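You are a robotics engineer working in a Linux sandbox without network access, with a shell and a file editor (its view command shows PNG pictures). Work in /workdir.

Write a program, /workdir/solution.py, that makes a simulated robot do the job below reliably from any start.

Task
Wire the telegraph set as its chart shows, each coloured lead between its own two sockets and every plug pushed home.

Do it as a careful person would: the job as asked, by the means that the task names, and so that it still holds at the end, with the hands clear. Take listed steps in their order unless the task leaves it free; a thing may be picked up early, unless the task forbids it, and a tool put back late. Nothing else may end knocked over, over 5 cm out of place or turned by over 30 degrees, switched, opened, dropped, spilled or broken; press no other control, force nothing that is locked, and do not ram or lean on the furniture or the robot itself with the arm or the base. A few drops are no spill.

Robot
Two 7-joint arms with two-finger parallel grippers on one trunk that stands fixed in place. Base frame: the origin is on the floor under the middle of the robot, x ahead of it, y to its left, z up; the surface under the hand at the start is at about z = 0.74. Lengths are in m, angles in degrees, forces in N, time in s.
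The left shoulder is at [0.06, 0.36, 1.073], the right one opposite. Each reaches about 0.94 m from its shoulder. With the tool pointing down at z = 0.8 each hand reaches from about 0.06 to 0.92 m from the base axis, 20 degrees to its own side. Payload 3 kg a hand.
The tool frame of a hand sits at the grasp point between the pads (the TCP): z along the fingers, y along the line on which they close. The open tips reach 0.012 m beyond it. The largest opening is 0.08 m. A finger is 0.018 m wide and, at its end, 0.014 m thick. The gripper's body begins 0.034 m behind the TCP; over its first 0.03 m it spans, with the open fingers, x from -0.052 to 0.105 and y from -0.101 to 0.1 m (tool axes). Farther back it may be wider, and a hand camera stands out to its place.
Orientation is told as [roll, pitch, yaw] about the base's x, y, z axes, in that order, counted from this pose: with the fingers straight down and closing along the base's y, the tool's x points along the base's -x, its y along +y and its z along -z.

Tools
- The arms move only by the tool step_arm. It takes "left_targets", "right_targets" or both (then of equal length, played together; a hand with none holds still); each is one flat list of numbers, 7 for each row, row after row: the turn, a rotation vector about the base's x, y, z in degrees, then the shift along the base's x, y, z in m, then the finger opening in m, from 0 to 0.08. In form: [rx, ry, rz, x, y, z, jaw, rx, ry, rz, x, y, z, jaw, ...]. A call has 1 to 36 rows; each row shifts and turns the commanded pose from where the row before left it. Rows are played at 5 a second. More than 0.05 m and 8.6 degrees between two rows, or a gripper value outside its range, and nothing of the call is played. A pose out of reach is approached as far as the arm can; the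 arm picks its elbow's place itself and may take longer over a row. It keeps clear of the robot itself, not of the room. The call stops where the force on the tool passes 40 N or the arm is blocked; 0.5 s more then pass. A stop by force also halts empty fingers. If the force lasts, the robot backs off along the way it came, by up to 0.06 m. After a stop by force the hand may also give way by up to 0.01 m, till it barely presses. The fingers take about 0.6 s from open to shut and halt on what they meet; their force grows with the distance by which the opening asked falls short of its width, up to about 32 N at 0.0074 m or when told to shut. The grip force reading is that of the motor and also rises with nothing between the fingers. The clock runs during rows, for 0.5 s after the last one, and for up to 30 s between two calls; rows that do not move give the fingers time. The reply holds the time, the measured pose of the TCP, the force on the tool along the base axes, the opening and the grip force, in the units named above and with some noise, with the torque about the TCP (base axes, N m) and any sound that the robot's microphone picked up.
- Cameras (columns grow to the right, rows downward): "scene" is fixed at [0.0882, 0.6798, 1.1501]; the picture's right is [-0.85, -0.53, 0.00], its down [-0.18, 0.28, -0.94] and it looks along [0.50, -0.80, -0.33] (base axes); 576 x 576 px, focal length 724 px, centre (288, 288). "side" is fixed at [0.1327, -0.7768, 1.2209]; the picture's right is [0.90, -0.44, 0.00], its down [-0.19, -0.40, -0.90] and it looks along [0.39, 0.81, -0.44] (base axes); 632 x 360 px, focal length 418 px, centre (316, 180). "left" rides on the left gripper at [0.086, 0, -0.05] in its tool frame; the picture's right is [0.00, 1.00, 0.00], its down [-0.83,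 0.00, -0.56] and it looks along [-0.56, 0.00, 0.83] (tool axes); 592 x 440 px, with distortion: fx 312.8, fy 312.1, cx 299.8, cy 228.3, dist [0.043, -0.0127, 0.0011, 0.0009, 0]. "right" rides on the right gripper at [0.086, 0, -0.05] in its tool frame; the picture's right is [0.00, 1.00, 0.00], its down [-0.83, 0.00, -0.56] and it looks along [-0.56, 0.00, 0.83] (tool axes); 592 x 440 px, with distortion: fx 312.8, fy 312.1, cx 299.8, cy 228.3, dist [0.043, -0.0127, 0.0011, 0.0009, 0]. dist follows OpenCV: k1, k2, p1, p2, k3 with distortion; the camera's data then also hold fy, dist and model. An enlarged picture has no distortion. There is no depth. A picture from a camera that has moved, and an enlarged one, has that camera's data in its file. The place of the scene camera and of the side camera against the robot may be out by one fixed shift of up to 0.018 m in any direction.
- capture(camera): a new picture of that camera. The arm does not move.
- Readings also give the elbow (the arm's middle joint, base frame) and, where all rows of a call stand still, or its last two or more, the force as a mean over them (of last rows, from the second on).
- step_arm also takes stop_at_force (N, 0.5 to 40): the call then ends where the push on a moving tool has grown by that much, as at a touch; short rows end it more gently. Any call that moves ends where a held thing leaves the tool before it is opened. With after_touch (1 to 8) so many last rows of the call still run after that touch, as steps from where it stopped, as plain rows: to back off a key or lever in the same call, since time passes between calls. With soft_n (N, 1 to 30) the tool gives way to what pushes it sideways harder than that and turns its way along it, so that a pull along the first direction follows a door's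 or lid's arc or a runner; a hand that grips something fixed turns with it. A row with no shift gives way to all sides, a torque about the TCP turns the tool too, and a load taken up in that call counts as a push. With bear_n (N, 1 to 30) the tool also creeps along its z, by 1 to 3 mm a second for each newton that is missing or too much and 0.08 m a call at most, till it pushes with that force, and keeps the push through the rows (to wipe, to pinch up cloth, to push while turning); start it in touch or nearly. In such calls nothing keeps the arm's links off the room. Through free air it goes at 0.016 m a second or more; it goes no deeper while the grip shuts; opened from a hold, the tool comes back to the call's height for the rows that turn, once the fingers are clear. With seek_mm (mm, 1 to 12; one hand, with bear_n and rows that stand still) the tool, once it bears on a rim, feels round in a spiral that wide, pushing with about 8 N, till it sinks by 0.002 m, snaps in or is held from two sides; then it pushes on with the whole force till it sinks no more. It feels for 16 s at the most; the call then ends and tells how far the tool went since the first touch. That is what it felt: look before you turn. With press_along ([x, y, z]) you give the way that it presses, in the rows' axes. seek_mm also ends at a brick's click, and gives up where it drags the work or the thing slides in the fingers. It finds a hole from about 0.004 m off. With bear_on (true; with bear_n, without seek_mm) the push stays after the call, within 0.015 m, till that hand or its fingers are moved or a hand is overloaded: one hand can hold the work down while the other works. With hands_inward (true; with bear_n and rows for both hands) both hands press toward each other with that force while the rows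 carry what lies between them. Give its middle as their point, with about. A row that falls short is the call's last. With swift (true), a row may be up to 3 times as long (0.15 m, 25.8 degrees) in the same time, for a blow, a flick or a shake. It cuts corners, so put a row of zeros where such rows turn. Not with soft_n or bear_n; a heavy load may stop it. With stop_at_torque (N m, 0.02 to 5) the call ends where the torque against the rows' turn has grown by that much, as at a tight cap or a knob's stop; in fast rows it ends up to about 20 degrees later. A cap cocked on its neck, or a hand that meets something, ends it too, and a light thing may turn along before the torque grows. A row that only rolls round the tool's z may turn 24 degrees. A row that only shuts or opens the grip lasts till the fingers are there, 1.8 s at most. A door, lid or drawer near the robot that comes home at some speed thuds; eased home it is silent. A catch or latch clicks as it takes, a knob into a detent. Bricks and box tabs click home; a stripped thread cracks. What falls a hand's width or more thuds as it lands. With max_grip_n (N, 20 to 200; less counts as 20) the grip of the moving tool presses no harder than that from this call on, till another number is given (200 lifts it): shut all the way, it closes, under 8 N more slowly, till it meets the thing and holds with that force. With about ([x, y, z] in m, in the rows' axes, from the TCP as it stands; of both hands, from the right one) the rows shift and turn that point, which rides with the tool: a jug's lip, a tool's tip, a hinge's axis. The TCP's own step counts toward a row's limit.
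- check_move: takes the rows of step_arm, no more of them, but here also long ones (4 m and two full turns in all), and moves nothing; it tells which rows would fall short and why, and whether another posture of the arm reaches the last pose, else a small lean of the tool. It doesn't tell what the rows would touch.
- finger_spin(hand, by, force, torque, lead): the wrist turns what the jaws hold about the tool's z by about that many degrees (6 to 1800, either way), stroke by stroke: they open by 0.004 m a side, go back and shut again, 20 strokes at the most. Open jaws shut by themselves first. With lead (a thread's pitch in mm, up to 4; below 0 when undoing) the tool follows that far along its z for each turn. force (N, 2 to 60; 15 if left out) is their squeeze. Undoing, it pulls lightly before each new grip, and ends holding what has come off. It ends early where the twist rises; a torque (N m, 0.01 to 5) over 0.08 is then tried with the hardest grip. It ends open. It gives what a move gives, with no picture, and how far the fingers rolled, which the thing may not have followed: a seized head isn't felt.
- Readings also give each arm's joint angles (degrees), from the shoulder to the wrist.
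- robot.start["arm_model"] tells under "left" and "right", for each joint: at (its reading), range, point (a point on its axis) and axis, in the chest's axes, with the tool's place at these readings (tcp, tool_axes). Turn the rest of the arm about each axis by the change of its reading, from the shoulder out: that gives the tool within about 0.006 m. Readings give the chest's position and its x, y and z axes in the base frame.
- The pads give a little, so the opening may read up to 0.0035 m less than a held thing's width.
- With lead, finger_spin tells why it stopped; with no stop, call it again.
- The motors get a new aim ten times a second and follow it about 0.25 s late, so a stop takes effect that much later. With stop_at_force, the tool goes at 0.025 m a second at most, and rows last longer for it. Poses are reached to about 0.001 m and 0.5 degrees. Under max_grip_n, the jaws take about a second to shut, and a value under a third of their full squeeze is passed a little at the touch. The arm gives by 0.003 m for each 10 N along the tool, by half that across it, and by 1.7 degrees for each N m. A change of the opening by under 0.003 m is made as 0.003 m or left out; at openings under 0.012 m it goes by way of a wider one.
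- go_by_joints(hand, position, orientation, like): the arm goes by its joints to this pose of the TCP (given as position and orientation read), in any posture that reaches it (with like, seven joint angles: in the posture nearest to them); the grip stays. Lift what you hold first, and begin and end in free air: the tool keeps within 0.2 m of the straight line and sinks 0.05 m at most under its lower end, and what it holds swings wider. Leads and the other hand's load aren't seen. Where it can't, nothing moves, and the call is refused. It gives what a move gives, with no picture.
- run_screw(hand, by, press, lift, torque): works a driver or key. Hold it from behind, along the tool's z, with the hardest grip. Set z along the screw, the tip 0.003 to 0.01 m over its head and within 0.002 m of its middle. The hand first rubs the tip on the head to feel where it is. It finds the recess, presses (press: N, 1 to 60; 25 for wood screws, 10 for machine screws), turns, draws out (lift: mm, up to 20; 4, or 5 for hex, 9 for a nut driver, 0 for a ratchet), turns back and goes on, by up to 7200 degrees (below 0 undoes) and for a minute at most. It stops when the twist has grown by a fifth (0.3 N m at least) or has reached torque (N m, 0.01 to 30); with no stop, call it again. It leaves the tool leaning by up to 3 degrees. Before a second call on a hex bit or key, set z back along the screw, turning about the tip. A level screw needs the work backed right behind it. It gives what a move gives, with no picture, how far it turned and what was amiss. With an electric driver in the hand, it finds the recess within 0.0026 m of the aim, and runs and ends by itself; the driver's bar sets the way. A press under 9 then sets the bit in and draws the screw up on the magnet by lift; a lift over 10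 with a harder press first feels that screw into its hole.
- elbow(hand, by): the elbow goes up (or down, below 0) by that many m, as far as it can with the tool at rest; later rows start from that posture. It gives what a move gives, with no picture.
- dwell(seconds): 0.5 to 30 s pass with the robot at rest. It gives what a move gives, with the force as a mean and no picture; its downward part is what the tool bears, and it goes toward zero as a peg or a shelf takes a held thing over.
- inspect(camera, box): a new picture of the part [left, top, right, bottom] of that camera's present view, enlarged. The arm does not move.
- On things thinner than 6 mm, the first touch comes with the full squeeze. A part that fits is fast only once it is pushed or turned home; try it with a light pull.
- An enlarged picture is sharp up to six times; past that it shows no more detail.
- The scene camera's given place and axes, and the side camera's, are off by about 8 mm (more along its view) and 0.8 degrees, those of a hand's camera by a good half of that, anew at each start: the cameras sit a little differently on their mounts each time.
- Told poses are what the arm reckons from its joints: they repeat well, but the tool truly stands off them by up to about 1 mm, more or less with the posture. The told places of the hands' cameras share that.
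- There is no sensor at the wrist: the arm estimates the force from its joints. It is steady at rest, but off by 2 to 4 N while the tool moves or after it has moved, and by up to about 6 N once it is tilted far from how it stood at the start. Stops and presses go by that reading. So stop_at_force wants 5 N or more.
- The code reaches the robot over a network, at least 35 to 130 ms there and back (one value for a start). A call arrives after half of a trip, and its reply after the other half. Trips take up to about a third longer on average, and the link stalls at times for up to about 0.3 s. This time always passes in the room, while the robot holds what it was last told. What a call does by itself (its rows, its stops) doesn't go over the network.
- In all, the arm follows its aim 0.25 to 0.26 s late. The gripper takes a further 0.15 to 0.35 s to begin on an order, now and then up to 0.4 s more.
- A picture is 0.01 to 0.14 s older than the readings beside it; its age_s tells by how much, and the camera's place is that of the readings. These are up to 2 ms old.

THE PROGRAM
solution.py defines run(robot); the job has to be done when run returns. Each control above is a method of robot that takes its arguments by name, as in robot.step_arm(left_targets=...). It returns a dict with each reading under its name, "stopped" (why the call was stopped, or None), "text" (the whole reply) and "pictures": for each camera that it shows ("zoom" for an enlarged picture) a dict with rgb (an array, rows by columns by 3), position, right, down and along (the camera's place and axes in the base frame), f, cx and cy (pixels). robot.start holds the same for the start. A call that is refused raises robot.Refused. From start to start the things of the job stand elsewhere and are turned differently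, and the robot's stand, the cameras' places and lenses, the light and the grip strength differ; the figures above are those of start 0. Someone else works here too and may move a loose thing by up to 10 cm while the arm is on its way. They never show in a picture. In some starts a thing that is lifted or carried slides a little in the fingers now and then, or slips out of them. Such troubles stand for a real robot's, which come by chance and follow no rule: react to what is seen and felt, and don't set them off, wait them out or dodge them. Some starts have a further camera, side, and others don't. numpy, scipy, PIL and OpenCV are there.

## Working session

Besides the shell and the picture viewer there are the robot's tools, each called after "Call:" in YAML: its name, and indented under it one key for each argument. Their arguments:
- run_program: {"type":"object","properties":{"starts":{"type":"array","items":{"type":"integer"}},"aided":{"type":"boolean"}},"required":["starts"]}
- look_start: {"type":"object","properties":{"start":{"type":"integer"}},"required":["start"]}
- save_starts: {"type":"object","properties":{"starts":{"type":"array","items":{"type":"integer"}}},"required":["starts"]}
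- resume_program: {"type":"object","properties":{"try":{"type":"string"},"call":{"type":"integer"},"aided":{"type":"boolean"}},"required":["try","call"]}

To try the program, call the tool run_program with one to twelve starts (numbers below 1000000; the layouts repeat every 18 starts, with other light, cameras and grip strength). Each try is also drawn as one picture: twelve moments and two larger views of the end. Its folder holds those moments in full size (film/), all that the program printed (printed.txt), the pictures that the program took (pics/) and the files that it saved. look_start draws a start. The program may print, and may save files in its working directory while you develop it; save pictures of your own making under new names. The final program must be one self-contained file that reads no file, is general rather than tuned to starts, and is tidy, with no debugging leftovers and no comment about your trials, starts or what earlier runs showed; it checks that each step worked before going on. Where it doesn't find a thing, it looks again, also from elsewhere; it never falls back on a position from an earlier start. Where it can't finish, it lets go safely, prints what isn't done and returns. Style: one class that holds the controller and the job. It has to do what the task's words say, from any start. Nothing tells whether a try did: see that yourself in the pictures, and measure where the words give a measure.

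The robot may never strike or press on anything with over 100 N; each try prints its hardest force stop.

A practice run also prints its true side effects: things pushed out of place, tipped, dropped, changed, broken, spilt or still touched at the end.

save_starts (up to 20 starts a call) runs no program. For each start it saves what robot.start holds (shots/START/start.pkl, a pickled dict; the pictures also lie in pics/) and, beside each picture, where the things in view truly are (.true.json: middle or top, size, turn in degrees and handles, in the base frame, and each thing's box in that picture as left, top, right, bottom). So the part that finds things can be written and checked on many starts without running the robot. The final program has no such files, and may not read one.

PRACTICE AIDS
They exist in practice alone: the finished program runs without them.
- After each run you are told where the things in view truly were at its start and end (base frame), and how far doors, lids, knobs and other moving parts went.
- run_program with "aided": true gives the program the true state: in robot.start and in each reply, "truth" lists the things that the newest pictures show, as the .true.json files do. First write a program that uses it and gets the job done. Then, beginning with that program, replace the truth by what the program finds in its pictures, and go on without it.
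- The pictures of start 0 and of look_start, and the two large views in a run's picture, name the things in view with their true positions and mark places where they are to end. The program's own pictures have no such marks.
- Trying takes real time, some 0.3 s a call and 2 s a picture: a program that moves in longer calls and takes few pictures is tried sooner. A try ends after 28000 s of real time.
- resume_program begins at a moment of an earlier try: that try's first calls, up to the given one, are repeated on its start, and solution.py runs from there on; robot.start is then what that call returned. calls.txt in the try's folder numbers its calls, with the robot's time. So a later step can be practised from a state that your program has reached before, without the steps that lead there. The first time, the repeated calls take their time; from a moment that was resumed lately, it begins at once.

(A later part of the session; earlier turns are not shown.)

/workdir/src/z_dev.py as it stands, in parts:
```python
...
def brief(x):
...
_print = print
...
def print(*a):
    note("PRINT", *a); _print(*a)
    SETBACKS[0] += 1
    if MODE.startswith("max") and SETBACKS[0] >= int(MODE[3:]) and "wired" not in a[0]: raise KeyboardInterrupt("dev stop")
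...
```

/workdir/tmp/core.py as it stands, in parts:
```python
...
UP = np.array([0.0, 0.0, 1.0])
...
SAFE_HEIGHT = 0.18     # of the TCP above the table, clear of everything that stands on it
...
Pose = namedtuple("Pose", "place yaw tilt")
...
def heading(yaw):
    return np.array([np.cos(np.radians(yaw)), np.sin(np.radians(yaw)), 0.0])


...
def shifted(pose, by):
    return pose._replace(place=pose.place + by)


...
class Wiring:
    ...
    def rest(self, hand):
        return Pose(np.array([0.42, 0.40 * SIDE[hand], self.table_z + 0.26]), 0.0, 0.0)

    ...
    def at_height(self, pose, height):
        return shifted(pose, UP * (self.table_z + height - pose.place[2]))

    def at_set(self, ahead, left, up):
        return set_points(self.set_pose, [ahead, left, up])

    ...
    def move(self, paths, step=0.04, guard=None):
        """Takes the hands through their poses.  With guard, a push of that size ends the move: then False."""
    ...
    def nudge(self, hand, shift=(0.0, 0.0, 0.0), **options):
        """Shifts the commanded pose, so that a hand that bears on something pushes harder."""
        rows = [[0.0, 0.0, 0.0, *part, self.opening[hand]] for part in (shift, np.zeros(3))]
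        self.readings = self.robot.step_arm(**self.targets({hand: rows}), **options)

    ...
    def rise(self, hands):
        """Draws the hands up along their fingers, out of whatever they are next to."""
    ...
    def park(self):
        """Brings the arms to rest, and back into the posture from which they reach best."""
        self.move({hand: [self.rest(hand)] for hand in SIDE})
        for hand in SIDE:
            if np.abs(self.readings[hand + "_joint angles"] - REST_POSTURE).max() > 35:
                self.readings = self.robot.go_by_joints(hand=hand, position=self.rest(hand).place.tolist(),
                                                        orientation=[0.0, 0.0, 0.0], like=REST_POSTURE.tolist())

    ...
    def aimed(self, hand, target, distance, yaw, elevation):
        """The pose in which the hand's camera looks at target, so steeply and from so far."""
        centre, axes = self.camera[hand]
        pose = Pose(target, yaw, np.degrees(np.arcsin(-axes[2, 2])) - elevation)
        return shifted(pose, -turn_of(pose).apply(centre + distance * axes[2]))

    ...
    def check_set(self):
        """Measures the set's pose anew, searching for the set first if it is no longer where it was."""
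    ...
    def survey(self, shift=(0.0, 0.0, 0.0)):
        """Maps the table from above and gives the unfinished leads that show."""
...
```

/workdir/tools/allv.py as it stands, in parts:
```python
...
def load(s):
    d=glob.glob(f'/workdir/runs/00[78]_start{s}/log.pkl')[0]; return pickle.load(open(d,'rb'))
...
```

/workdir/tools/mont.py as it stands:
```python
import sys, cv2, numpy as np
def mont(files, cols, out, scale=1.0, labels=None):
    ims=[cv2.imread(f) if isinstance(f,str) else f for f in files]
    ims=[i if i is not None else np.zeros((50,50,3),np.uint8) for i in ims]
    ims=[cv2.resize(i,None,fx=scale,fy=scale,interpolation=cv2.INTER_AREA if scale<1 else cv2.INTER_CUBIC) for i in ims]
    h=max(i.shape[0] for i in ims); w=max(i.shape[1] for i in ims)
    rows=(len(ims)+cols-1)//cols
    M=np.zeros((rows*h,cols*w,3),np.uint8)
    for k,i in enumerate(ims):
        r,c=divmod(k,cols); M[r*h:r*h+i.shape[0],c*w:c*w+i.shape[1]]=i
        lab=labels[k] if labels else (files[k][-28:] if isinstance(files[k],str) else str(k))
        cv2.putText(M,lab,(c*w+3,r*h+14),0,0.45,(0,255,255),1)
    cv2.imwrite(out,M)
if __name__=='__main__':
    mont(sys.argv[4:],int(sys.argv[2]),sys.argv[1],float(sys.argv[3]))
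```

View /workdir/runs/022_start46/film.png

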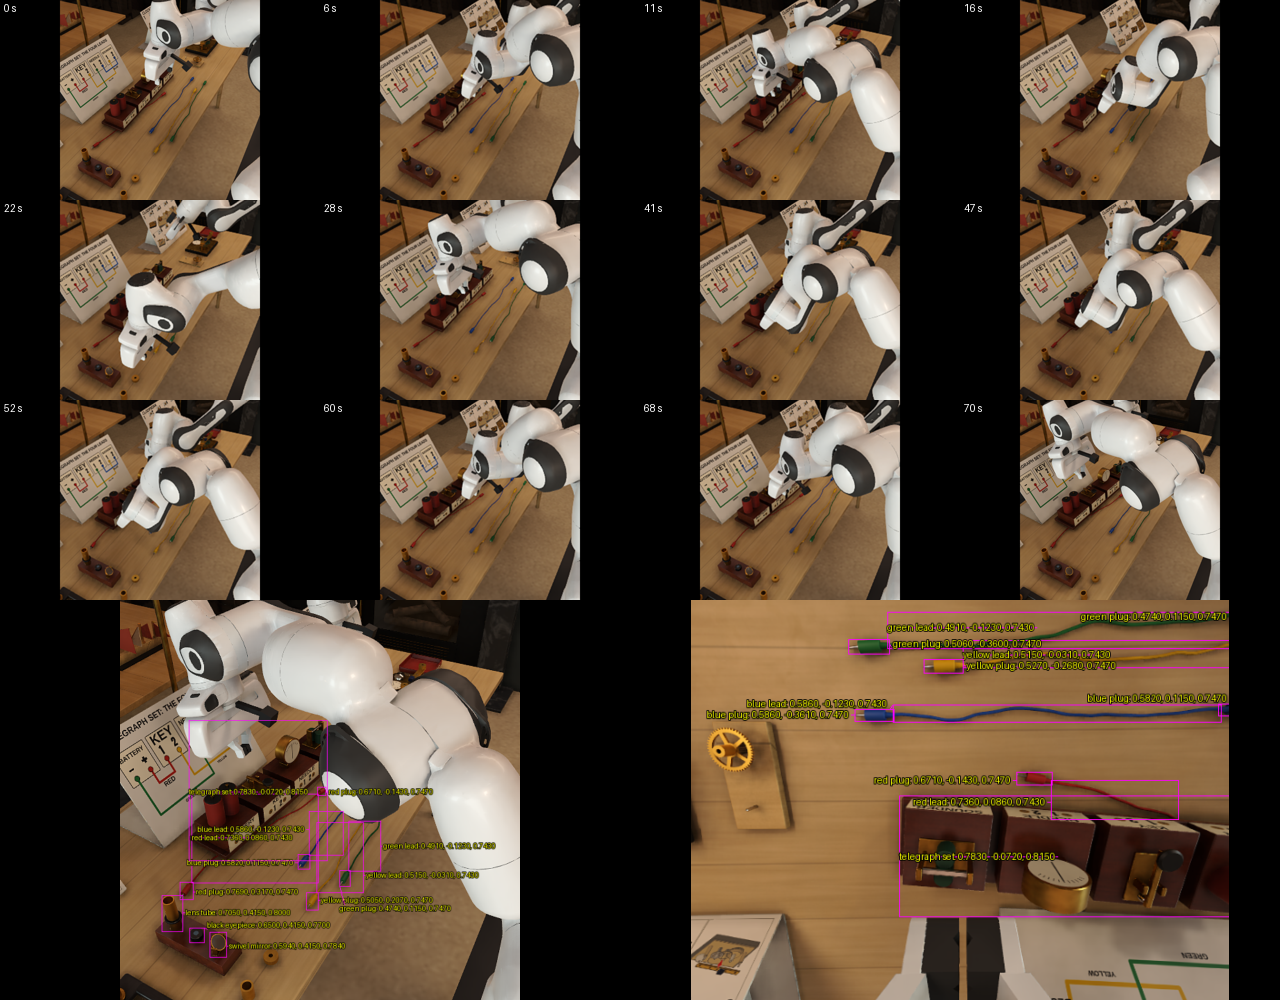

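```bash
cd /workdir && ls shots/10 shots/10/pics; python3 - <<'E'
import json,glob,numpy as np
for s in range(18):
    T={}
    for f in glob.glob(f'shots/{s}/pics/*.true.json'):
        d=json.load(open(f))
        for t in (d if isinstance(d,list) else d.get('things',d.get('truth',[]))):
            T.setdefault(t['name'],t)
    if s==10:
        for k,t in T.items(): print({a:b for a,b in t.items() if a!='box'})
    print(s,[(k,t.get('centre'),t.get('yaw')) for k,t in T.items() if 'chart' in k or 'telegraph' in k])
E
```

```text
shots/10:
pics
start.pkl

shots/10/pics:
000_left.json
000_left.png
000_left.true.json
000_right.json
000_right.png
000_right.true.json
000_scene.json
000_scene.png
000_scene.true.json
000_side.json
000_side.png
000_side.true.json
0 [('telegraph set', [0.616, -0.11, 0.813], -83.0), ('wiring chart', [0.838, -0.109, 0.873], -94.0)]
1 []
2 []
3 [('telegraph set', [0.639, 0.004, 0.813], -96.0), ('wiring chart', [0.843, -0.028, 0.873], -89.0)]
4 []
5 []
6 []
7 [('telegraph set', [0.693, -0.089, 0.814], -85.0)]
8 [('telegraph set', [0.777, -0.099, 0.813], -98.0)]
9 []
{'name': 'red lead', 'centre': [0.713, 0.076, 0.743], 'corners': [[0.754, 0.287, 0.747], [0.754, 0.287, 0.747], [0.67, -0.134, 0.747], [0.67, -0.134, 0.747]], 'top_z': 0.747}
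{'name': 'red plug', 'centre': [0.759, 0.31, 0.747], 'size': [0.014, 0.014, 0.05], 'yaw': -11.0, 'tilt': 90, 'foot_top_z': [0.739, 0.755]}
{'name': 'yellow lead', 'centre': [0.515, -0.031, 0.743], 'corners': [[0.526, -0.245, 0.747], [0.506, 0.184, 0.747], [0.506, 0.184, 0.747], [0.526, -0.245, 0.747]], 'top_z': 0.747}
{'name': 'yellow plug', 'centre': [0.505, 0.207, 0.747], 'size': [0.014, 0.014, 0.05], 'yaw': 3.0, 'tilt': 90, 'foot_top_z': [0.739, 0.755]}
{'name': 'blue lead', 'centre': [0.586, -0.123, 0.743], 'corners': [[0.586, -0.338, 0.747], [0.583, 0.092, 0.747], [0.583, 0.092, 0.747], [0.586, -0.338, 0.747]], 'top_z': 0.747}
{'name': 'blue plug', 'centre': [0.582, 0.115, 0.747], 'size': [0.014, 0.014, 0.05], 'yaw': 0.0, 'tilt': 90, 'foot_top_z': [0.739, 0.755]}
{'name': 'green lead', 'centre': [0.491, -0.123, 0.743], 'corners': [[0.504, -0.337, 0.747], [0.475, 0.092, 0.747], [0.475, 0.092, 0.747], [0.504, -0.337, 0.747]], 'top_z': 0.747}
{'name': 'green plug', 'centre': [0.474, 0.115, 0.747], 'size': [0.014, 0.014, 0.05], 'yaw': 4.0, 'tilt': 90, 'foot_top_z': [0.739, 0.755]}
{'name': 'knurled nut', 'centre': [0.505, 0.37, 0.747], 'size': [0.03, 0.03, 0.015], 'yaw': -90.0, 'tilt': 0, 'foot_top_z': [0.74, 0.755]}
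{'name': 'telegraph set', 'centre': [0.761, -0.076, 0.815], 'size': [0.53, 0.125, 0.147], 'yaw': -90.0, 'tilt': 0, 'foot_top_z': [0.74, 0.89]}
{'name': 'swivel mirror', 'centre': [0.594, 0.415, 0.784], 'size': [0.039, 0.028, 0.045], 'yaw': -75.0, 'tilt': 0, 'foot_top_z': [0.761, 0.806]}
{'name': 'new wheel', 'centre': [0.63, -0.535, 0.772], 'size': [0.052, 0.052, 0.041], 'yaw': -90.0, 'tilt': 0, 'foot_top_z': [0.752, 0.793]}
10 [('telegraph set', [0.761, -0.076, 0.815], -90.0)]
11 [('telegraph set', [0.64, -0.033, 0.813], -93.0), ('wiring chart', [0.853, 0.043, 0.873], -89.0)]
12 []
13 []
14 []
15 [('telegraph set', [0.637, -0.028, 0.813], -86.0), ('wiring chart', [0.847, -0.023, 0.873], -92.0)]
16 [('telegraph set', [0.744, 0.055, 0.813], -91.0), ('wiring chart', [0.937, -0.037, 0.873], -93.0)]
17 [('telegraph set', [0.668, -0.069, 0.813], -93.0)]
```

```bash
cd /workdir && python3 - <<'E'
import json,glob,numpy as np,pickle
for s in (0,3,11,15,16):
    for f in glob.glob(f'shots/{s}/pics/*.true.json'):
        d=json.load(open(f))
        for t in (d if isinstance(d,list) else d.get('things',d.get('truth',[]))):
            if 'chart' in t['name']: print(s,{a:b for a,b in t.items() if a!='box'}); break
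for run in ('021_start46','021_start25'):
    log=pickle.load(open(f'runs/{run}/log.pkl','rb'))
    for i,(n,k,r) in enumerate(log[:31]):
        for t in r.get('truth',[]):
            if 'chart' in t['name'] or (i==2 and 'tele' in t['name']): print(run,i,t['name'],t['centre'],t['size'],t['yaw'])
E
```

```text
0 {'name': 'wiring chart', 'centre': [0.838, -0.109, 0.873], 'size': [0.42, 0.193, 0.265], 'yaw': -94.0, 'tilt': 0, 'foot_top_z': [0.74, 1.005]}
0 {'name': 'wiring chart', 'centre': [0.838, -0.109, 0.873], 'size': [0.42, 0.193, 0.265], 'yaw': -94.0, 'tilt': 0, 'foot_top_z': [0.74, 1.005]}
0 {'name': 'wiring chart', 'centre': [0.838, -0.109, 0.873], 'size': [0.42, 0.193, 0.265], 'yaw': -94.0, 'tilt': 0, 'foot_top_z': [0.74, 1.005]}
0 {'name': 'wiring chart', 'centre': [0.838, -0.109, 0.873], 'size': [0.42, 0.193, 0.265], 'yaw': -94.0, 'tilt': 0, 'foot_top_z': [0.74, 1.005]}
3 {'name': 'wiring chart', 'centre': [0.843, -0.028, 0.873], 'size': [0.42, 0.193, 0.265], 'yaw': -89.0, 'tilt': 0, 'foot_top_z': [0.74, 1.005]}
3 {'name': 'wiring chart', 'centre': [0.843, -0.028, 0.873], 'size': [0.42, 0.193, 0.265], 'yaw': -89.0, 'tilt': 0, 'foot_top_z': [0.74, 1.005]}
3 {'name': 'wiring chart', 'centre': [0.843, -0.028, 0.873], 'size': [0.42, 0.193, 0.265], 'yaw': -89.0, 'tilt': 0, 'foot_top_z': [0.74, 1.005]}
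3 {'name': 'wiring chart', 'centre': [0.843, -0.028, 0.873], 'size': [0.42, 0.193, 0.265], 'yaw': -89.0, 'tilt': 0, 'foot_top_z': [0.74, 1.005]}
11 {'name': 'wiring chart', 'centre': [0.853, 0.043, 0.873], 'size': [0.42, 0.193, 0.265], 'yaw': -89.0, 'tilt': 0, 'foot_top_z': [0.74, 1.005]}
11 {'name': 'wiring chart', 'centre': [0.853, 0.043, 0.873], 'size': [0.42, 0.193, 0.265], 'yaw': -89.0, 'tilt': 0, 'foot_top_z': [0.74, 1.005]}
11 {'name': 'wiring chart', 'centre': [0.853, 0.043, 0.873], 'size': [0.42, 0.193, 0.265], 'yaw': -89.0, 'tilt': 0, 'foot_top_z': [0.74, 1.005]}
11 {'name': 'wiring chart', 'centre': [0.853, 0.043, 0.873], 'size': [0.42, 0.193, 0.265], 'yaw': -89.0, 'tilt': 0, 'foot_top_z': [0.74, 1.005]}
15 {'name': 'wiring chart', 'centre': [0.847, -0.023, 0.873], 'size': [0.42, 0.193, 0.265], 'yaw': -92.0, 'tilt': 0, 'foot_top_z': [0.74, 1.005]}
15 {'name': 'wiring chart', 'centre': [0.847, -0.023, 0.873], 'size': [0.42, 0.193, 0.265], 'yaw': -92.0, 'tilt': 0, 'foot_top_z': [0.74, 1.005]}
15 {'name': 'wiring chart', 'centre': [0.847, -0.023, 0.873], 'size': [0.42, 0.193, 0.265], 'yaw': -92.0, 'tilt': 0, 'foot_top_z': [0.74, 1.005]}
15 {'name': 'wiring chart', 'centre': [0.847, -0.023, 0.873], 'size': [0.42, 0.193, 0.265], 'yaw': -92.0, 'tilt': 0, 'foot_top_z': [0.74, 1.005]}
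16 {'name': 'wiring chart', 'centre': [0.937, -0.037, 0.873], 'size': [0.42, 0.193, 0.265], 'yaw': -93.0, 'tilt': 0, 'foot_top_z': [0.74, 1.005]}
16 {'name': 'wiring chart', 'centre': [0.937, -0.037, 0.873], 'size': [0.42, 0.193, 0.265], 'yaw': -93.0, 'tilt': 0, 'foot_top_z': [0.74, 1.005]}
16 {'name': 'wiring chart', 'centre': [0.937, -0.037, 0.873], 'size': [0.42, 0.193, 0.265], 'yaw': -93.0, 'tilt': 0, 'foot_top_z': [0.74, 1.005]}
16 {'name': 'wiring chart', 'centre': [0.937, -0.037, 0.873], 'size': [0.42, 0.193, 0.265], 'yaw': -93.0, 'tilt': 0, 'foot_top_z': [0.74, 1.005]}
021_start46 6 wiring chart [0.992, 0.02, 0.873] [0.42, 0.193, 0.265] -93.0
021_start46 7 wiring chart [0.992, 0.02, 0.873] [0.42, 0.193, 0.265] -93.0
021_start46 8 wiring chart [0.992, 0.02, 0.873] [0.42, 0.193, 0.265] -93.0
021_start46 9 wiring chart [0.992, 0.02, 0.873] [0.42, 0.193, 0.265] -93.0
021_start46 10 wiring chart [0.992, 0.02, 0.873] [0.42, 0.193, 0.265] -93.0
021_start46 11 wiring chart [0.992, 0.02, 0.873] [0.42, 0.193, 0.265] -93.0
021_start25 2 telegraph set [0.693, -0.089, 0.814] [0.53, 0.125, 0.147] -85.0
021_start25 9 wiring chart [0.911, -0.117, 0.873] [0.42, 0.193, 0.265] -93.0
021_start25 10 wiring chart [0.911, -0.117, 0.873] [0.42, 0.193, 0.265] -93.0
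021_start25 11 wiring chart [0.911, -0.117, 0.873] [0.42, 0.193, 0.265] -93.0
```

```bash
cd /workdir && cat > tmp/x4.py <<'E'
def experiment(job, rec):
    job.opening["left"] = 0.0; job.holding["left"] = 0
    def truth():
        r = rec.capture(camera="right")
        return [(t["name"][:5], t.get("centre"), t.get("yaw"), t.get("tilt"), t.get("foot_top_z")) for t in r.get("truth", []) if t["name"].startswith(("tele",))]
    hand = "right"
    pose = job.at_height(Pose(job.at_set(-0.035, 0.0, 0), job.set_yaw, 30.0), 0.046)
    job.opening[hand] = 0.03
    job.move({hand: [job.at_height(shifted(pose, -0.03 * job.inward), SAFE_HEIGHT), pose]})
    job.move({hand: [shifted(pose, 0.028 * job.inward)]}, step=0.002, guard=6)
    _print(job.readings["right_position"], job.readings["right_ft_force"], truth())
    for k in range(13):
        d = 0.001 * job.inward if k < 3 else 0.0007 * job.inward + 0.001 * UP
        job.nudge(hand, d)
        _print(k, job.readings["right_position"], job.readings["right_ft_force"], truth() if k % 3 == 0 else "")
    start = job.at_height(job.pose("left"), 0.04)
    P = lambda a, l: job.at_height(start._replace(place=job.at_set(a, l, 0)), 0.04)
    job.move({"left": [start]}, guard=20)
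    pts = np.array([[0.05, 0.37], [-0.04, 0.355], [-0.12, 0.3], [-0.2, 0.27]])
    s = np.append(0, np.cumsum(np.linalg.norm(np.diff(pts, axis=0), axis=1)))
    st = np.arange(0, s[-1], 0.02); Q = np.column_stack([np.interp(st, s, c) for c in pts.T])
    for a, b in zip(Q, Q[1:]):
        d = job.at_set(*b, 0) - job.at_set(*a, 0); d[2] = 0
        r = job.readings = rec.step_arm(left_targets=[0, 0, 0, *(d / 3), 0] * 3)
        _print(b.round(3), np.round(r["left_position"], 3), r["left_ft_force"], r["right_position"], r["right_ft_force"], r["stopped"] or "")
        if np.linalg.norm(r["left_ft_force"]) > 16 or r["stopped"]: break
    _print(truth())
E
python3 tools/build.py full 021_start46:45 tmp/x4.py
```

```text
state [ 0.6992 -0.0754  0.7752  0.2267  0.1472] set()
```

Call:
resume_program:
  try: "021_start46"
  call: 45
  aided: true

```text
start 46: the program ran to its end; ended at 76 s after 30 calls; force stops 0; side effects: tg board is still touched; tg red a is still touched; picture: runs/024_start46/film.png
truly, at the start (base frame, m): red lead middle [0.713, 0.076, 0.743]; red plug middle [0.759, 0.31, 0.747], turned -11.0 degrees; red plug middle [0.666, -0.157, 0.747], turned 170.0 degrees; yellow lead middle [0.515, -0.031, 0.743]; yellow plug middle [0.505, 0.207, 0.747], turned 3.0 degrees; yellow plug middle [0.527, -0.268, 0.747], turned -177.0 degrees; blue lead middle [0.586, -0.123, 0.743]; blue plug middle [0.582, 0.115, 0.747], turned 0.0 degrees; blue plug middle [0.586, -0.361, 0.747], turned -180.0 degrees; green lead middle [0.491, -0.123, 0.743]; green plug middle [0.474, 0.115, 0.747], turned 4.0 degrees; green plug middle [0.506, -0.36, 0.747], turned -176.0 degrees; new wheel middle [0.63, -0.535, 0.772], turned -90.0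 degrees; wheel stand middle [0.67, -0.535, 0.756], turned -90.0 degrees; thumb nut middle [0.655, -0.664, 0.82], turned -90.0 degrees; knurled nut middle [0.505, 0.37, 0.747], turned -90.0 degrees
truly, at the end (base frame, m): red lead middle [0.694, 0.07, 0.745]; red plug middle [0.632, 0.263, 0.774], turned -18.0 degrees; red plug middle [0.666, -0.157, 0.747], turned 170.0 degrees; yellow lead middle [0.515, -0.031, 0.743]; yellow plug middle [0.505, 0.207, 0.747], turned 3.0 degrees; yellow plug middle [0.527, -0.268, 0.747], turned -177.0 degrees; blue lead middle [0.586, -0.123, 0.743]; blue plug middle [0.582, 0.115, 0.747], turned 0.0 degrees; blue plug middle [0.586, -0.361, 0.747], turned -180.0 degrees; green lead middle [0.491, -0.123, 0.743]; green plug middle [0.474, 0.115, 0.747], turned 4.0 degrees; green plug middle [0.506, -0.36, 0.747], turned -176.0 degrees; telegraph set middle [0.764, -0.076, 0.815], turned -90.0 degrees; black eyepiece middle [0.65, 0.415, 0.77], turned -90.0 degrees; optics block middle [0.65, 0.415, 0.757], turned -90.0 degrees; swivel mirror middle [0.594, 0.415, 0.784], turned -75.0 degrees
[0.685, -0.075, 0.7854] [0.1, 0.9, -1.9] [('teleg', [0.761, -0.076, 0.815], -90.0, 0, [0.74, 0.89])]
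0 [0.685, -0.0759, 0.7853] [-1.1, 1.2, -1.8] [('teleg', [0.761, -0.076, 0.815], -90.0, 0, [0.74, 0.89])]
1 [0.6851, -0.0751, 0.7852] [-5.8, 1.5, -1.2] 
2 [0.6851, -0.075, 0.7849] [-7.1, 1.7, -1.0] 
3 [0.685, -0.0744, 0.7857] [-10.5, 0.5, -0.9] [('teleg', [0.761, -0.076, 0.815], -90.0, 0, [0.74, 0.89])]
4 [0.6852, -0.0743, 0.7871] [-10.4, 0.4, -0.3] 
5 [0.6853, -0.0744, 0.787] [-13.7, 0.4, -0.1] 
6 [0.686, -0.0747, 0.7888] [-12.6, 1.0, 0.5] [('teleg', [0.763, -0.076, 0.815], -90.0, 1, [0.74, 0.89])]
7 [0.6858, -0.075, 0.7896] [-13.8, 1.2, 0.4] 
8 [0.6862, -0.0744, 0.7903] [-16.5, 1.0, 0.0] 
9 [0.6861, -0.0747, 0.7909] [-18.1, 1.2, 0.3] [('teleg', [0.763, -0.076, 0.815], -90.0, 1, [0.74, 0.89])]
10 [0.686, -0.0736, 0.7916] [-20.3, 1.1, 0.0] 
11 [0.6863, -0.0738, 0.7929] [-21.0, 1.6, -0.6] 
12 [0.6863, -0.0729, 0.7942] [-22.9, 1.9, -0.3] [('teleg', [0.763, -0.076, 0.815], -90.0, 1, [0.74, 0.89])]
[0.03  0.367] [0.738 0.302 0.781] [0.0, -1.8, -0.9] [0.6867, -0.073, 0.7942] [-21.5, 2.0, -0.8] 
[0.011 0.363] [0.718 0.298 0.781] [1.3, -1.5, 1.4] [0.6867, -0.073, 0.7943] [-21.9, 1.8, -0.6] 
[-0.009  0.36 ] [0.698 0.295 0.779] [0.0, -0.7, -0.5] [0.6867, -0.073, 0.7943] [-21.9, 1.8, -0.5] 
[-0.029  0.357] [0.678 0.291 0.779] [1.8, -3.5, -0.4] [0.6867, -0.0731, 0.7942] [-22.0, 1.6, -0.5] 
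[-0.047  0.35 ] [0.661 0.282 0.779] [4.6, -5.3, -1.1] [0.6868, -0.073, 0.7942] [-22.0, 1.7, -0.5] 
[-0.064  0.339] [0.646 0.27  0.78 ] [9.2, -7.7, -4.2] [0.6868, -0.0731, 0.794] [-22.4, 1.7, -0.3] 
[-0.08   0.327] [0.632 0.258 0.78 ] [14.2, -8.3, -3.6] [0.6868, -0.0731, 0.794] [-23.0, 1.7, -0.1] 
[('teleg', [0.764, -0.076, 0.815], -90.0, 2, [0.74, 0.89])]
steps:
```

```bash
cd /workdir && cat > tmp/x5.py <<'E'
def experiment(job, rec):
    job.move({"right": [job.aimed("right", job.at_set(0, 0.17, -0.03), 0.36, 62.0, 48.0)], "left": [job.rest("left")]})
    def truth():
        r = rec.capture(camera="right")
        return [(t["name"][:5], t.get("centre"), t.get("yaw")) for t in r.get("truth", []) if t["name"].startswith(("tele", "wiring", "red plug"))]
    hand = "left"
    pose = job.at_height(Pose(job.at_set(-0.035, 0.222, 0), job.set_yaw - 3, 30.0), 0.054)
    job.opening[hand] = 0.012
    job.move({hand: [job.at_height(shifted(pose, -0.03 * job.inward), SAFE_HEIGHT), pose]})
    job.move({hand: [shifted(pose, 0.028 * job.inward)]}, step=0.002, guard=6)
    _print(job.readings["left_position"], job.readings["left_ft_force"], truth())
    for k in range(8):
        job.readings = rec.step_arm(left_targets=[0, 0, 0, *(0.0025 * heading(job.set_yaw - 3)), 0.012] * 4)
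        _print(k, job.readings["left_position"], job.readings["left_ft_force"], job.readings["stopped"] or "", truth())
    job.move({"left": [shifted(job.pose("left"), -0.03 * job.inward)]}); job.rise(["left"]); job.park()
    job.check_set(); _print(job.set_pose); _print(brief(job.survey()))
E
python3 tools/build.py full 021_start46:30 tmp/x5.py
```

```text
state [ 0.6992 -0.0754  0.7752  0.2267  0.1472] set()
```

Call:
resume_program:
  try: "021_start46"
  call: 30
  aided: true

```text
start 46: the program ran to its end; ended at 76 s after 42 calls; force stops 1, the hardest at 40 N; side effects: none; picture: runs/025_start46/film.png
truly, at the start (base frame, m): red lead middle [0.713, 0.076, 0.743]; red plug middle [0.759, 0.31, 0.747], turned -11.0 degrees; red plug middle [0.666, -0.157, 0.747], turned 170.0 degrees; yellow lead middle [0.515, -0.031, 0.743]; yellow plug middle [0.505, 0.207, 0.747], turned 3.0 degrees; yellow plug middle [0.527, -0.268, 0.747], turned -177.0 degrees; blue lead middle [0.586, -0.123, 0.743]; blue plug middle [0.582, 0.115, 0.747], turned 0.0 degrees; blue plug middle [0.586, -0.361, 0.747], turned -180.0 degrees; green lead middle [0.491, -0.123, 0.743]; green plug middle [0.474, 0.115, 0.747], turned 4.0 degrees; green plug middle [0.506, -0.36, 0.747], turned -176.0 degrees; new wheel middle [0.63, -0.535, 0.772], turned -90.0 degrees; wheel stand middle [0.67, -0.535, 0.756], turned -90.0 degrees; thumb nut middle [0.655, -0.664, 0.82], turned -90.0 degrees; knurled nut middle [0.505, 0.37, 0.747], turned -90.0 degrees
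truly, at the end (base frame, m): red lead middle [0.751, 0.09, 0.743]; red plug middle [0.772, 0.315, 0.747], turned 21.0 degrees; red plug middle [0.672, -0.133, 0.747], turned 164.0 degrees; yellow lead middle [0.515, -0.031, 0.743]; yellow plug middle [0.505, 0.207, 0.747], turned 3.0 degrees; yellow plug middle [0.527, -0.268, 0.747], turned -177.0 degrees; blue lead middle [0.586, -0.123, 0.743]; blue plug middle [0.582, 0.115, 0.747], turned 0.0 degrees; blue plug middle [0.586, -0.361, 0.747], turned -180.0 degrees; green lead middle [0.491, -0.123, 0.743]; green plug middle [0.474, 0.115, 0.747], turned 4.0 degrees; green plug middle [0.506, -0.36, 0.747], turned -176.0 degrees; brass column middle [0.5, 0.455, 0.757], turned -90.0 degrees; knurled nut middle [0.505, 0.37, 0.747], turned -90.0 degrees; swivel mirror middle [0.594, 0.415, 0.784], turned -75.0 degrees; black eyepiece middle [0.65, 0.415, 0.77], turned -90.0 degrees
[0.6842, 0.1468, 0.7949] [0.4, -1.1, 1.0] [('red p', [0.759, 0.31, 0.747], -11.0), ('red p', [0.666, -0.157, 0.747], 170.0), ('teleg', [0.761, -0.076, 0.815], -90.0)]
0 [0.6891, 0.1471, 0.7948] [-16.5, 2.6, 4.3]  [('red p', [0.761, 0.31, 0.747], -10.0), ('red p', [0.667, -0.157, 0.747], 169.0), ('teleg', [0.765, -0.075, 0.815], -90.0)]
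1 [0.6996, 0.1451, 0.7934] [-12.6, -1.5, 2.0]  [('red p', [0.763, 0.313, 0.747], -5.0), ('red p', [0.668, -0.154, 0.747], 169.0), ('teleg', [0.771, -0.074, 0.815], -92.0)]
2 [0.709, 0.145, 0.7924] [-14.6, -1.8, 0.2]  [('red p', [0.765, 0.315, 0.747], -1.0), ('red p', [0.669, -0.151, 0.747], 169.0), ('teleg', [0.775, -0.074, 0.815], -93.0)]
3 [0.7192, 0.1441, 0.793] [-14.1, -0.9, 0.3]  [('red p', [0.767, 0.316, 0.747], 5.0), ('red p', [0.67, -0.147, 0.747], 169.0), ('teleg', [0.781, -0.073, 0.815], -94.0)]
4 [0.7285, 0.1442, 0.7923] [-14.7, 0.7, 2.4]  [('red p', [0.768, 0.317, 0.747], 9.0), ('red p', [0.671, -0.143, 0.747], 168.0), ('teleg', [0.786, -0.072, 0.815], -95.0)]
5 [0.7386, 0.1435, 0.7928] [-14.2, -0.6, 1.2]  [('red p', [0.77, 0.317, 0.747], 14.0), ('red p', [0.672, -0.139, 0.747], 166.0), ('teleg', [0.792, -0.071, 0.815], -97.0), ('wirin', [0.992, 0.02, 0.873], -93.0)]
6 [0.7485, 0.1438, 0.7936] [-15.8, 1.1, 4.7]  [('red p', [0.772, 0.316, 0.747], 19.0), ('red p', [0.673, -0.135, 0.747], 164.0), ('teleg', [0.798, -0.071, 0.815], -98.0), ('wirin', [0.992, 0.02, 0.873], -93.0)]
7 [0.7501, 0.1442, 0.7935] [-2.4, -1.3, 1.5] stopped in row 4 (left hand): the force on the tool passed its limit at 40 N (the readings are from after the stop); the commanded pose is now the measured one [('red p', [0.772, 0.315, 0.747], 21.0), ('red p', [0.672, -0.133, 0.747], 164.0), ('teleg', [0.797, -0.071, 0.815], -98.0), ('wirin', [0.992, 0.02, 0.873], -93.0)]
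[ 0.7356 -0.0612  0.7749 -8.3679  0.1313]
(<red cov TRAPPED [[0.772 0.314] 110 m0.94 L480 l 0.09] [[ 0.676 -0.128] -106 m0.97 L480 NOGRIP]>, <yellow cov  [[0.506 0.204] 95 m0.97 L480 l -0.04] [[ 0.528 -0.266] -89 m0.97 L480 r 1.01]>, <green cov  [[0.474 0.112] 94 m0.99 L480 l 1.03] [[ 0.508 -0.358] -87 m0.96 L480 r -0.07]>, <blue cov  [[0.582 0.114] 90 m0.97 L480 l -0.02] [[ 0.588 -0.357] -89 m0.95 L480 r -0.07]>)
steps:
```

```bash
cd /workdir && cat tools/pic.py; grep -n "capture" runs/025_start46/trace.txt | tail -8; python3 tools/pic.py 2 1.3 025_start46:20:41
```

```text
# montage of logged pictures by call number: pic.py cols scale run:idx ...
import sys; sys.path.insert(0,'/workdir/tools')
import pickle, cv2
from mont import mont
ims=[];labs=[]
for a in sys.argv[3:]:
    run,*ks=a.split(':'); log=pickle.load(open(f'/workdir/runs/{run}/log.pkl','rb'))
    for k in ks:
        p=list(log[int(k)][2]['pictures'].values())[0]
        ims.append(cv2.imdecode(p['rgb'],1)[...,::-1].copy()); labs.append(f'{run} #{k}')
mont(ims,int(sys.argv[1]),'/workdir/tmp/m.png',float(sys.argv[2]),labs)
20:      #20 capture {'camera': 'right'}
26:      #25 capture {'camera': 'left'}
27:      #26 capture {'camera': 'right'}
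30:      #28 capture {'camera': 'left'}
33:      #30 capture {'camera': 'left'}
34:      #31 capture {'camera': 'right'}
37:      #33 capture {'camera': 'left'}
38:      #34 capture {'camera': 'right'}Traceback (most recent call last):
  File "/workdir/tools/pic.py", line 9, in <module>
    p=list(log[int(k)][2]['pictures'].values())[0]
      ~~~~~~~~~~~~~~~~~~~~~~~~~~~~~~~~~~~~~~~~~^^^
IndexError: list index out of range
```

View /workdir/tmp/m.png

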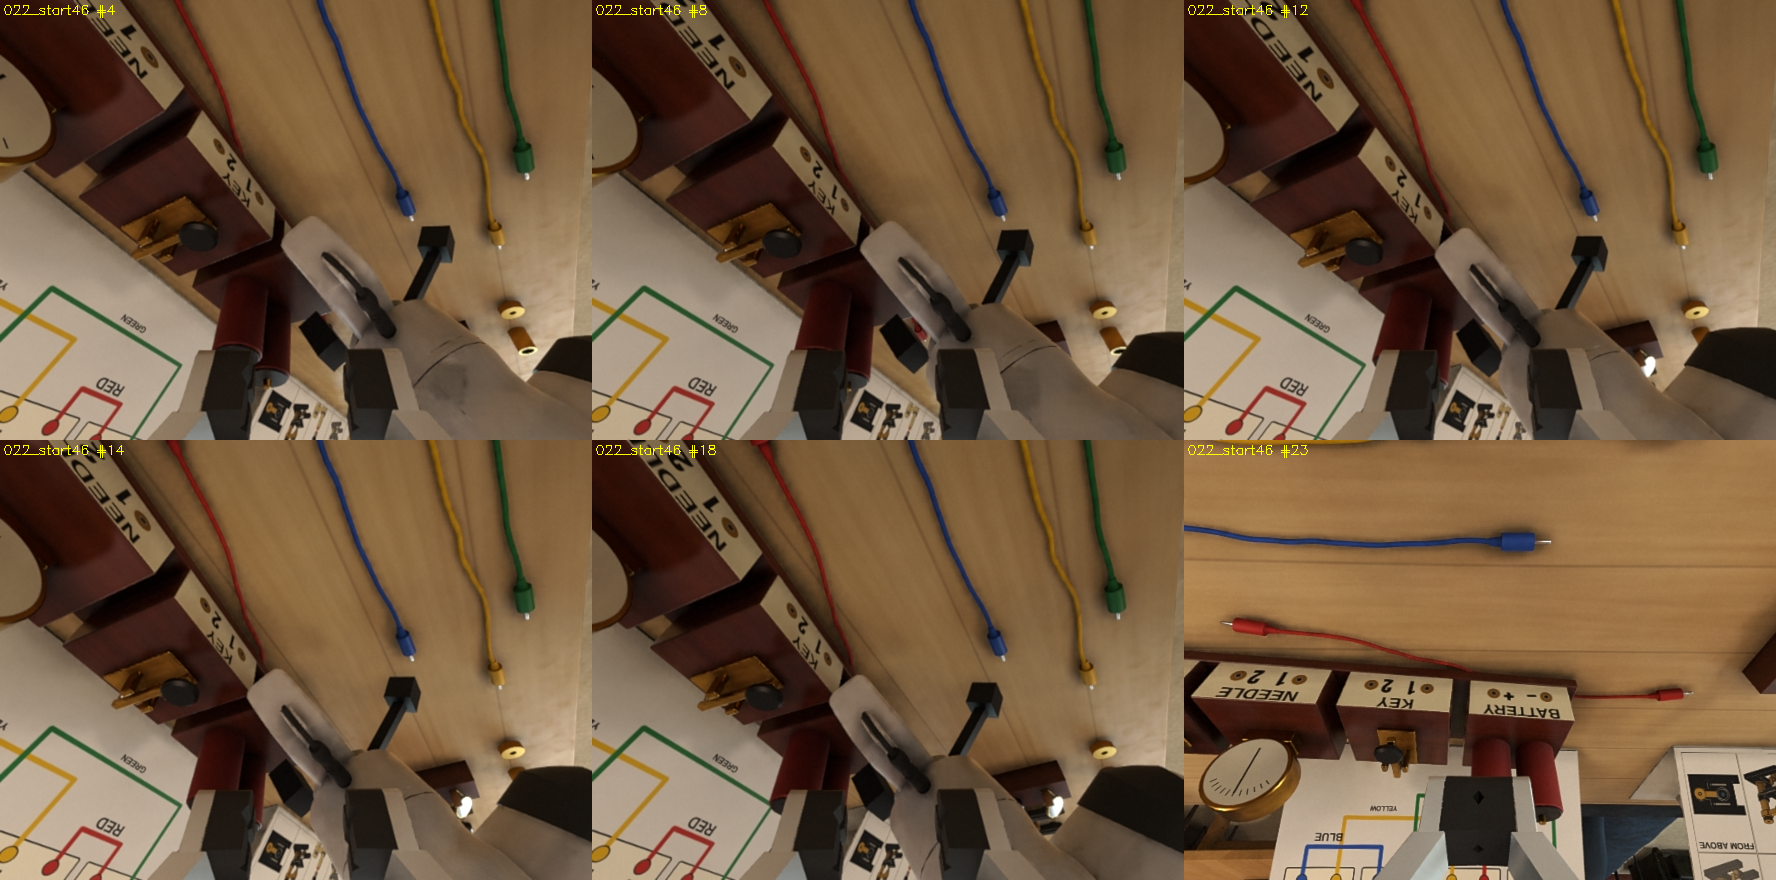

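```bash
cd /workdir && python3 tools/pic.py 2 1.4 025_start46:20:30:33:31
```

```text
(no output)
```

View /workdir/tmp/m.png

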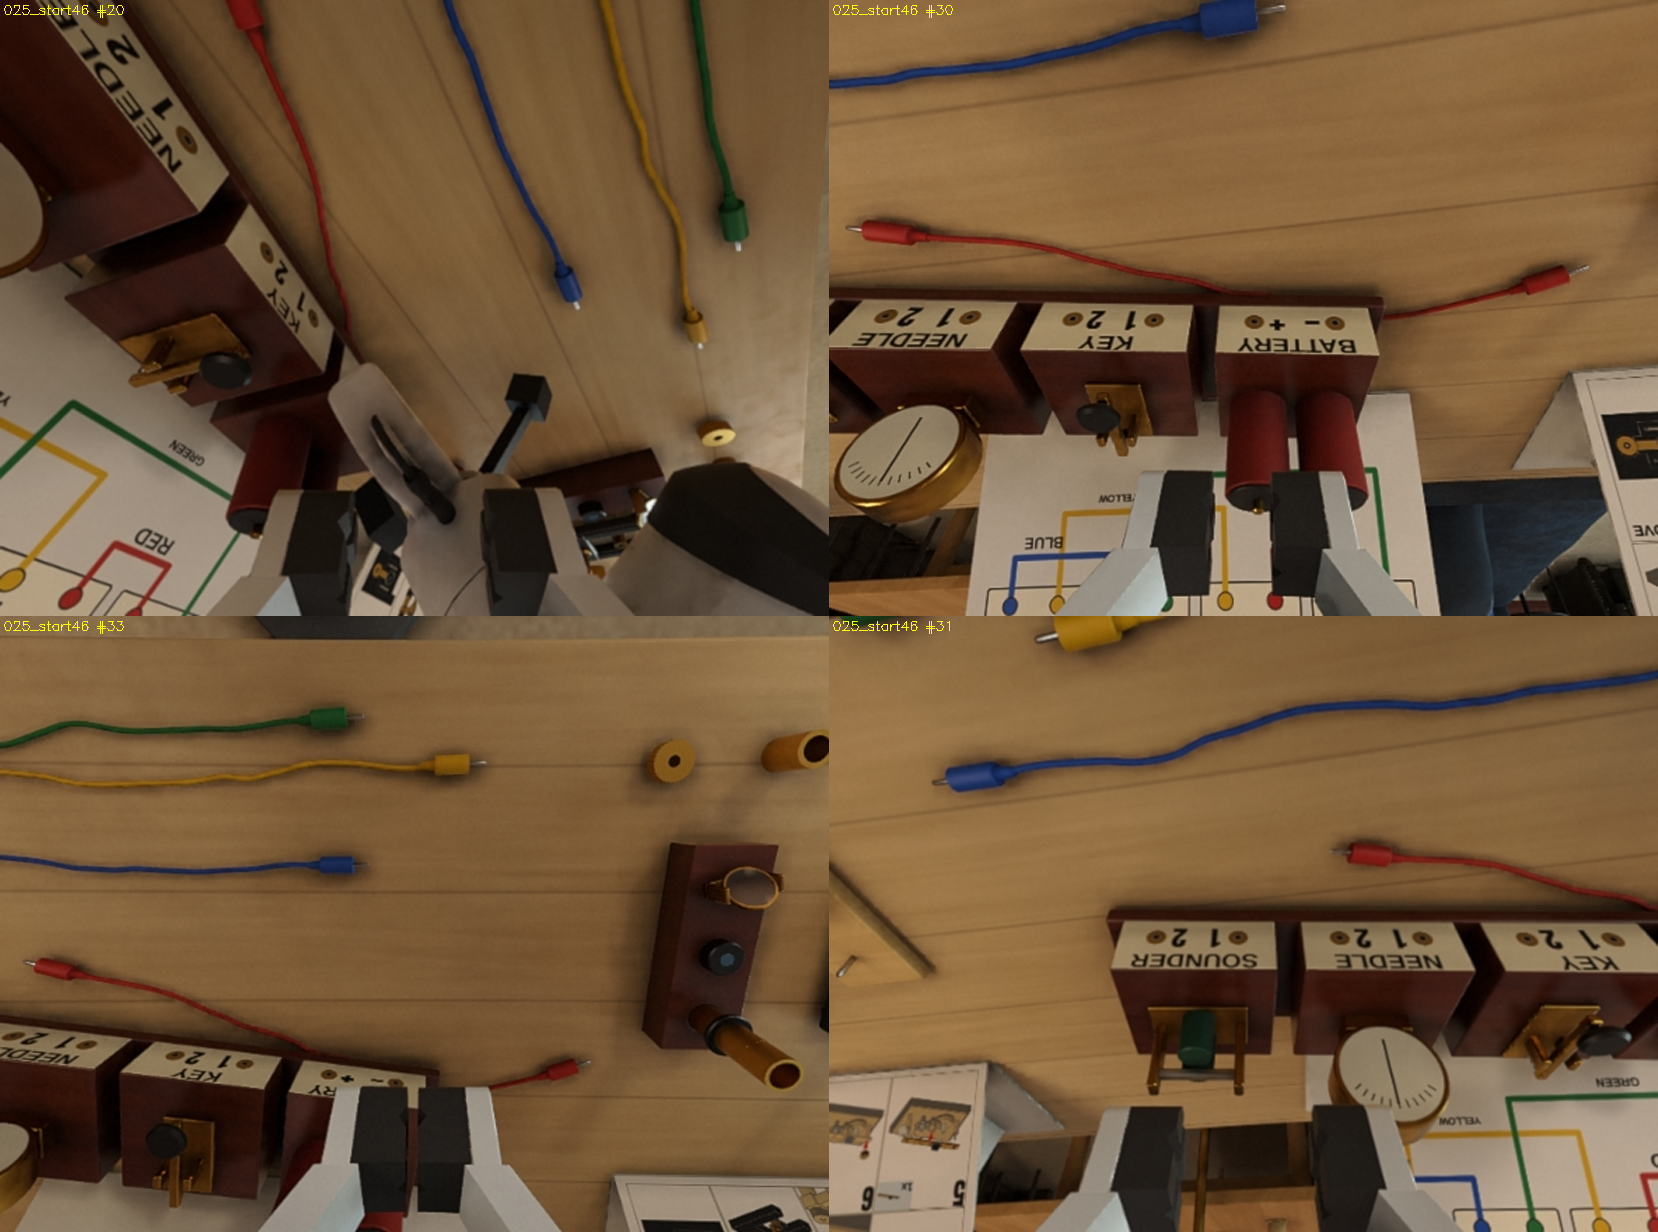

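```bash
cd /workdir && cat > tmp/x4.py <<'E'
def experiment(job, rec):
    job.opening["left"] = 0.0; job.holding["left"] = 0
    def truth():
        r = rec.capture(camera="right")
        return [(t.get("centre"), t.get("yaw"), t.get("tilt")) for t in r.get("truth", []) if t["name"].startswith(("tele",))]
    hand = "right"
    pose = job.at_height(Pose(job.at_set(-0.02, -0.065, 0), job.set_yaw, 35.0), 0.125)
    job.opening[hand] = 0.012
    job.move({hand: [job.at_height(shifted(pose, -0.03 * job.inward), SAFE_HEIGHT), pose]})
    job.move({hand: [shifted(pose, 0.09 * job.inward)]}, step=0.002, guard=6)
    _print(job.readings["right_position"], job.readings["right_ft_force"], truth())
    for k in range(8):
        job.nudge(hand, 0.002 * job.inward + 0.001 * UP)
        _print(k, job.readings["right_position"], job.readings["right_ft_force"], truth())
        if job.readings["right_ft_force"][0] < -28: break
    start = job.at_height(job.pose("left"), 0.03)
    job.move({"left": [start]}, guard=20)
    pts = np.array([[0.05, 0.37], [-0.04, 0.355], [-0.12, 0.3], [-0.2, 0.27]])
    s = np.append(0, np.cumsum(np.linalg.norm(np.diff(pts, axis=0), axis=1)))
    st = np.arange(0, s[-1], 0.02); Q = np.column_stack([np.interp(st, s, c) for c in pts.T])
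    for a, b in zip(Q, Q[1:]):
        d = job.at_set(*b, 0) - job.at_set(*a, 0); d[2] = 0
        r = job.readings = rec.step_arm(left_targets=[0, 0, 0, *(d / 3), 0] * 3)
        _print(b.round(3), r["left_ft_force"], r["right_ft_force"], r["stopped"] or "")
        if np.linalg.norm(r["left_ft_force"]) > 16 or r["stopped"]: break
    _print(truth())
    job.move({hand: [shifted(job.pose(hand), -0.02 * job.inward - 0.008 * UP)]}, step=0.002)
    _print(truth())
E
python3 tools/build.py full 021_start46:45 tmp/x4.py
```

```text
state [ 0.6992 -0.0754  0.7752  0.2267  0.1472] set()
```

Call:
resume_program:
  try: "021_start46"
  call: 45
  aided: true

```text
start 46: the program ran to its end; ended at 83 s after 36 calls; force stops 0; side effects: tg red a is still touched; picture: runs/026_start46/film.png
truly, at the start (base frame, m): red lead middle [0.713, 0.076, 0.743]; red plug middle [0.759, 0.31, 0.747], turned -11.0 degrees; red plug middle [0.666, -0.157, 0.747], turned 170.0 degrees; yellow lead middle [0.515, -0.031, 0.743]; yellow plug middle [0.505, 0.207, 0.747], turned 3.0 degrees; yellow plug middle [0.527, -0.268, 0.747], turned -177.0 degrees; blue lead middle [0.586, -0.123, 0.743]; blue plug middle [0.582, 0.115, 0.747], turned 0.0 degrees; blue plug middle [0.586, -0.361, 0.747], turned -180.0 degrees; green lead middle [0.491, -0.123, 0.743]; green plug middle [0.474, 0.115, 0.747], turned 4.0 degrees; green plug middle [0.506, -0.36, 0.747], turned -176.0 degrees; new wheel middle [0.63, -0.535, 0.772], turned -90.0 degrees; wheel stand middle [0.67, -0.535, 0.756], turned -90.0 degrees; thumb nut middle [0.655, -0.664, 0.82], turned -90.0 degrees; knurled nut middle [0.505, 0.37, 0.747], turned -90.0 degrees
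truly, at the end (base frame, m): red lead middle [0.636, 0.037, 0.746]; red plug middle [0.522, 0.213, 0.763], turned -12.0 degrees; red plug middle [0.664, -0.172, 0.747], turned 157.0 degrees; yellow lead middle [0.515, -0.031, 0.743]; yellow plug middle [0.505, 0.207, 0.747], turned 3.0 degrees; yellow plug middle [0.527, -0.268, 0.747], turned -177.0 degrees; blue lead middle [0.585, -0.124, 0.743]; blue plug middle [0.576, 0.113, 0.747], turned 3.0 degrees; blue plug middle [0.586, -0.361, 0.747], turned -180.0 degrees; green lead middle [0.491, -0.123, 0.743]; green plug middle [0.474, 0.115, 0.747], turned 4.0 degrees; green plug middle [0.506, -0.36, 0.747], turned -176.0 degrees; telegraph set middle [0.762, -0.076, 0.814], turned -90.0 degrees; knurled nut middle [0.505, 0.37, 0.747], turned -90.0 degrees; swivel mirror middle [0.594, 0.415, 0.784], turned -75.0 degrees; optics block middle [0.65, 0.415, 0.757], turned -90.0 degrees
[0.732, -0.1403, 0.8651] [0.9, -0.1, 0.6] [([0.761, -0.076, 0.815], -90.0, 0)]
0 [0.7322, -0.1404, 0.8657] [-2.6, 0.2, 0.2] [([0.761, -0.076, 0.815], -90.0, 0)]
1 [0.7341, -0.14, 0.8671] [-4.1, -0.2, -0.6] [([0.763, -0.076, 0.815], -90.0, 1)]
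2 [0.7343, -0.139, 0.8675] [-8.4, -0.1, -0.7] [([0.763, -0.076, 0.815], -90.0, 1)]
3 [0.7353, -0.1386, 0.869] [-12.9, 0.4, -0.1] [([0.763, -0.076, 0.815], -90.0, 2)]
4 [0.7358, -0.1384, 0.8699] [-17.9, 0.7, 0.4] [([0.764, -0.076, 0.815], -90.0, 2)]
5 [0.7371, -0.1384, 0.8713] [-20.7, 1.1, 0.3] [([0.764, -0.076, 0.816], -90.0, 3)]
6 [0.7396, -0.1377, 0.8721] [-21.3, 0.7, 1.4] [([0.766, -0.076, 0.817], -90.0, 4)]
7 [0.7412, -0.1376, 0.8733] [-21.2, 1.3, 1.0] [([0.767, -0.076, 0.817], -90.0, 4)]
[0.03  0.367] [-0.2, -0.6, -0.5] [-20.7, 1.4, 1.5] 
[0.011 0.363] [0.0, 0.1, -0.1] [-20.3, 1.4, 1.8] 
[-0.009  0.36 ] [-1.3, -1.0, -0.9] [-20.4, 1.4, 2.0] 
[-0.029  0.357] [0.3, -1.4, 0.6] [-20.3, 1.6, 1.8] 
[-0.047  0.35 ] [0.3, -1.7, 0.7] [-20.2, 1.5, 1.8] 
[-0.064  0.339] [-0.6, -0.4, 0.0] [-20.3, 1.6, 1.8] 
[-0.08   0.327] [-0.8, 0.6, 0.6] [-20.3, 1.6, 1.8] 
[-0.097  0.316] [-0.3, -1.6, 1.2] [-20.3, 1.6, 1.9] 
[-0.113  0.305] [-0.6, -0.8, 0.1] [-20.6, 0.8, 1.8] 
[-0.131  0.296] [1.0, 0.4, 0.3] [-20.5, 0.9, 1.8] 
[-0.15   0.289] [0.2, -0.6, 0.2] [-20.2, 0.7, 2.2] 
[-0.168  0.282] [1.2, -0.2, 0.4] [-20.7, 1.1, 2.3] 
[-0.187  0.275] [0.6, -0.9, 0.5] [-20.6, 1.0, 2.2] 
[([0.767, -0.076, 0.817], -90.0, 4)]
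[([0.762, -0.076, 0.814], -90.0, 1)]
steps:
```

```bash
cd /workdir && grep -n "capture" runs/026_start46/trace.txt | tail -3; ls runs/026_start46/film; python3 - <<'E'
import cv2
im=cv2.imread('/workdir/runs/026_start46/film.png'); print(im.shape); cv2.imwrite('/workdir/tmp/m.png',cv2.resize(im[600:],None,fx=1.3,fy=1.3))
E
```

```text
19:      #19 capture {'camera': 'right'}
34:      #34 capture {'camera': 'right'}
36:      #36 capture {'camera': 'right'}
00_44s.png
01_55s.png
02_55s.png
03_60s.png
04_66s.png
05_66s.png
06_71s.png
07_71s.png
08_77s.png
09_83s.png
10_83s.png
11_83s.png
(1000, 1280, 3)
```

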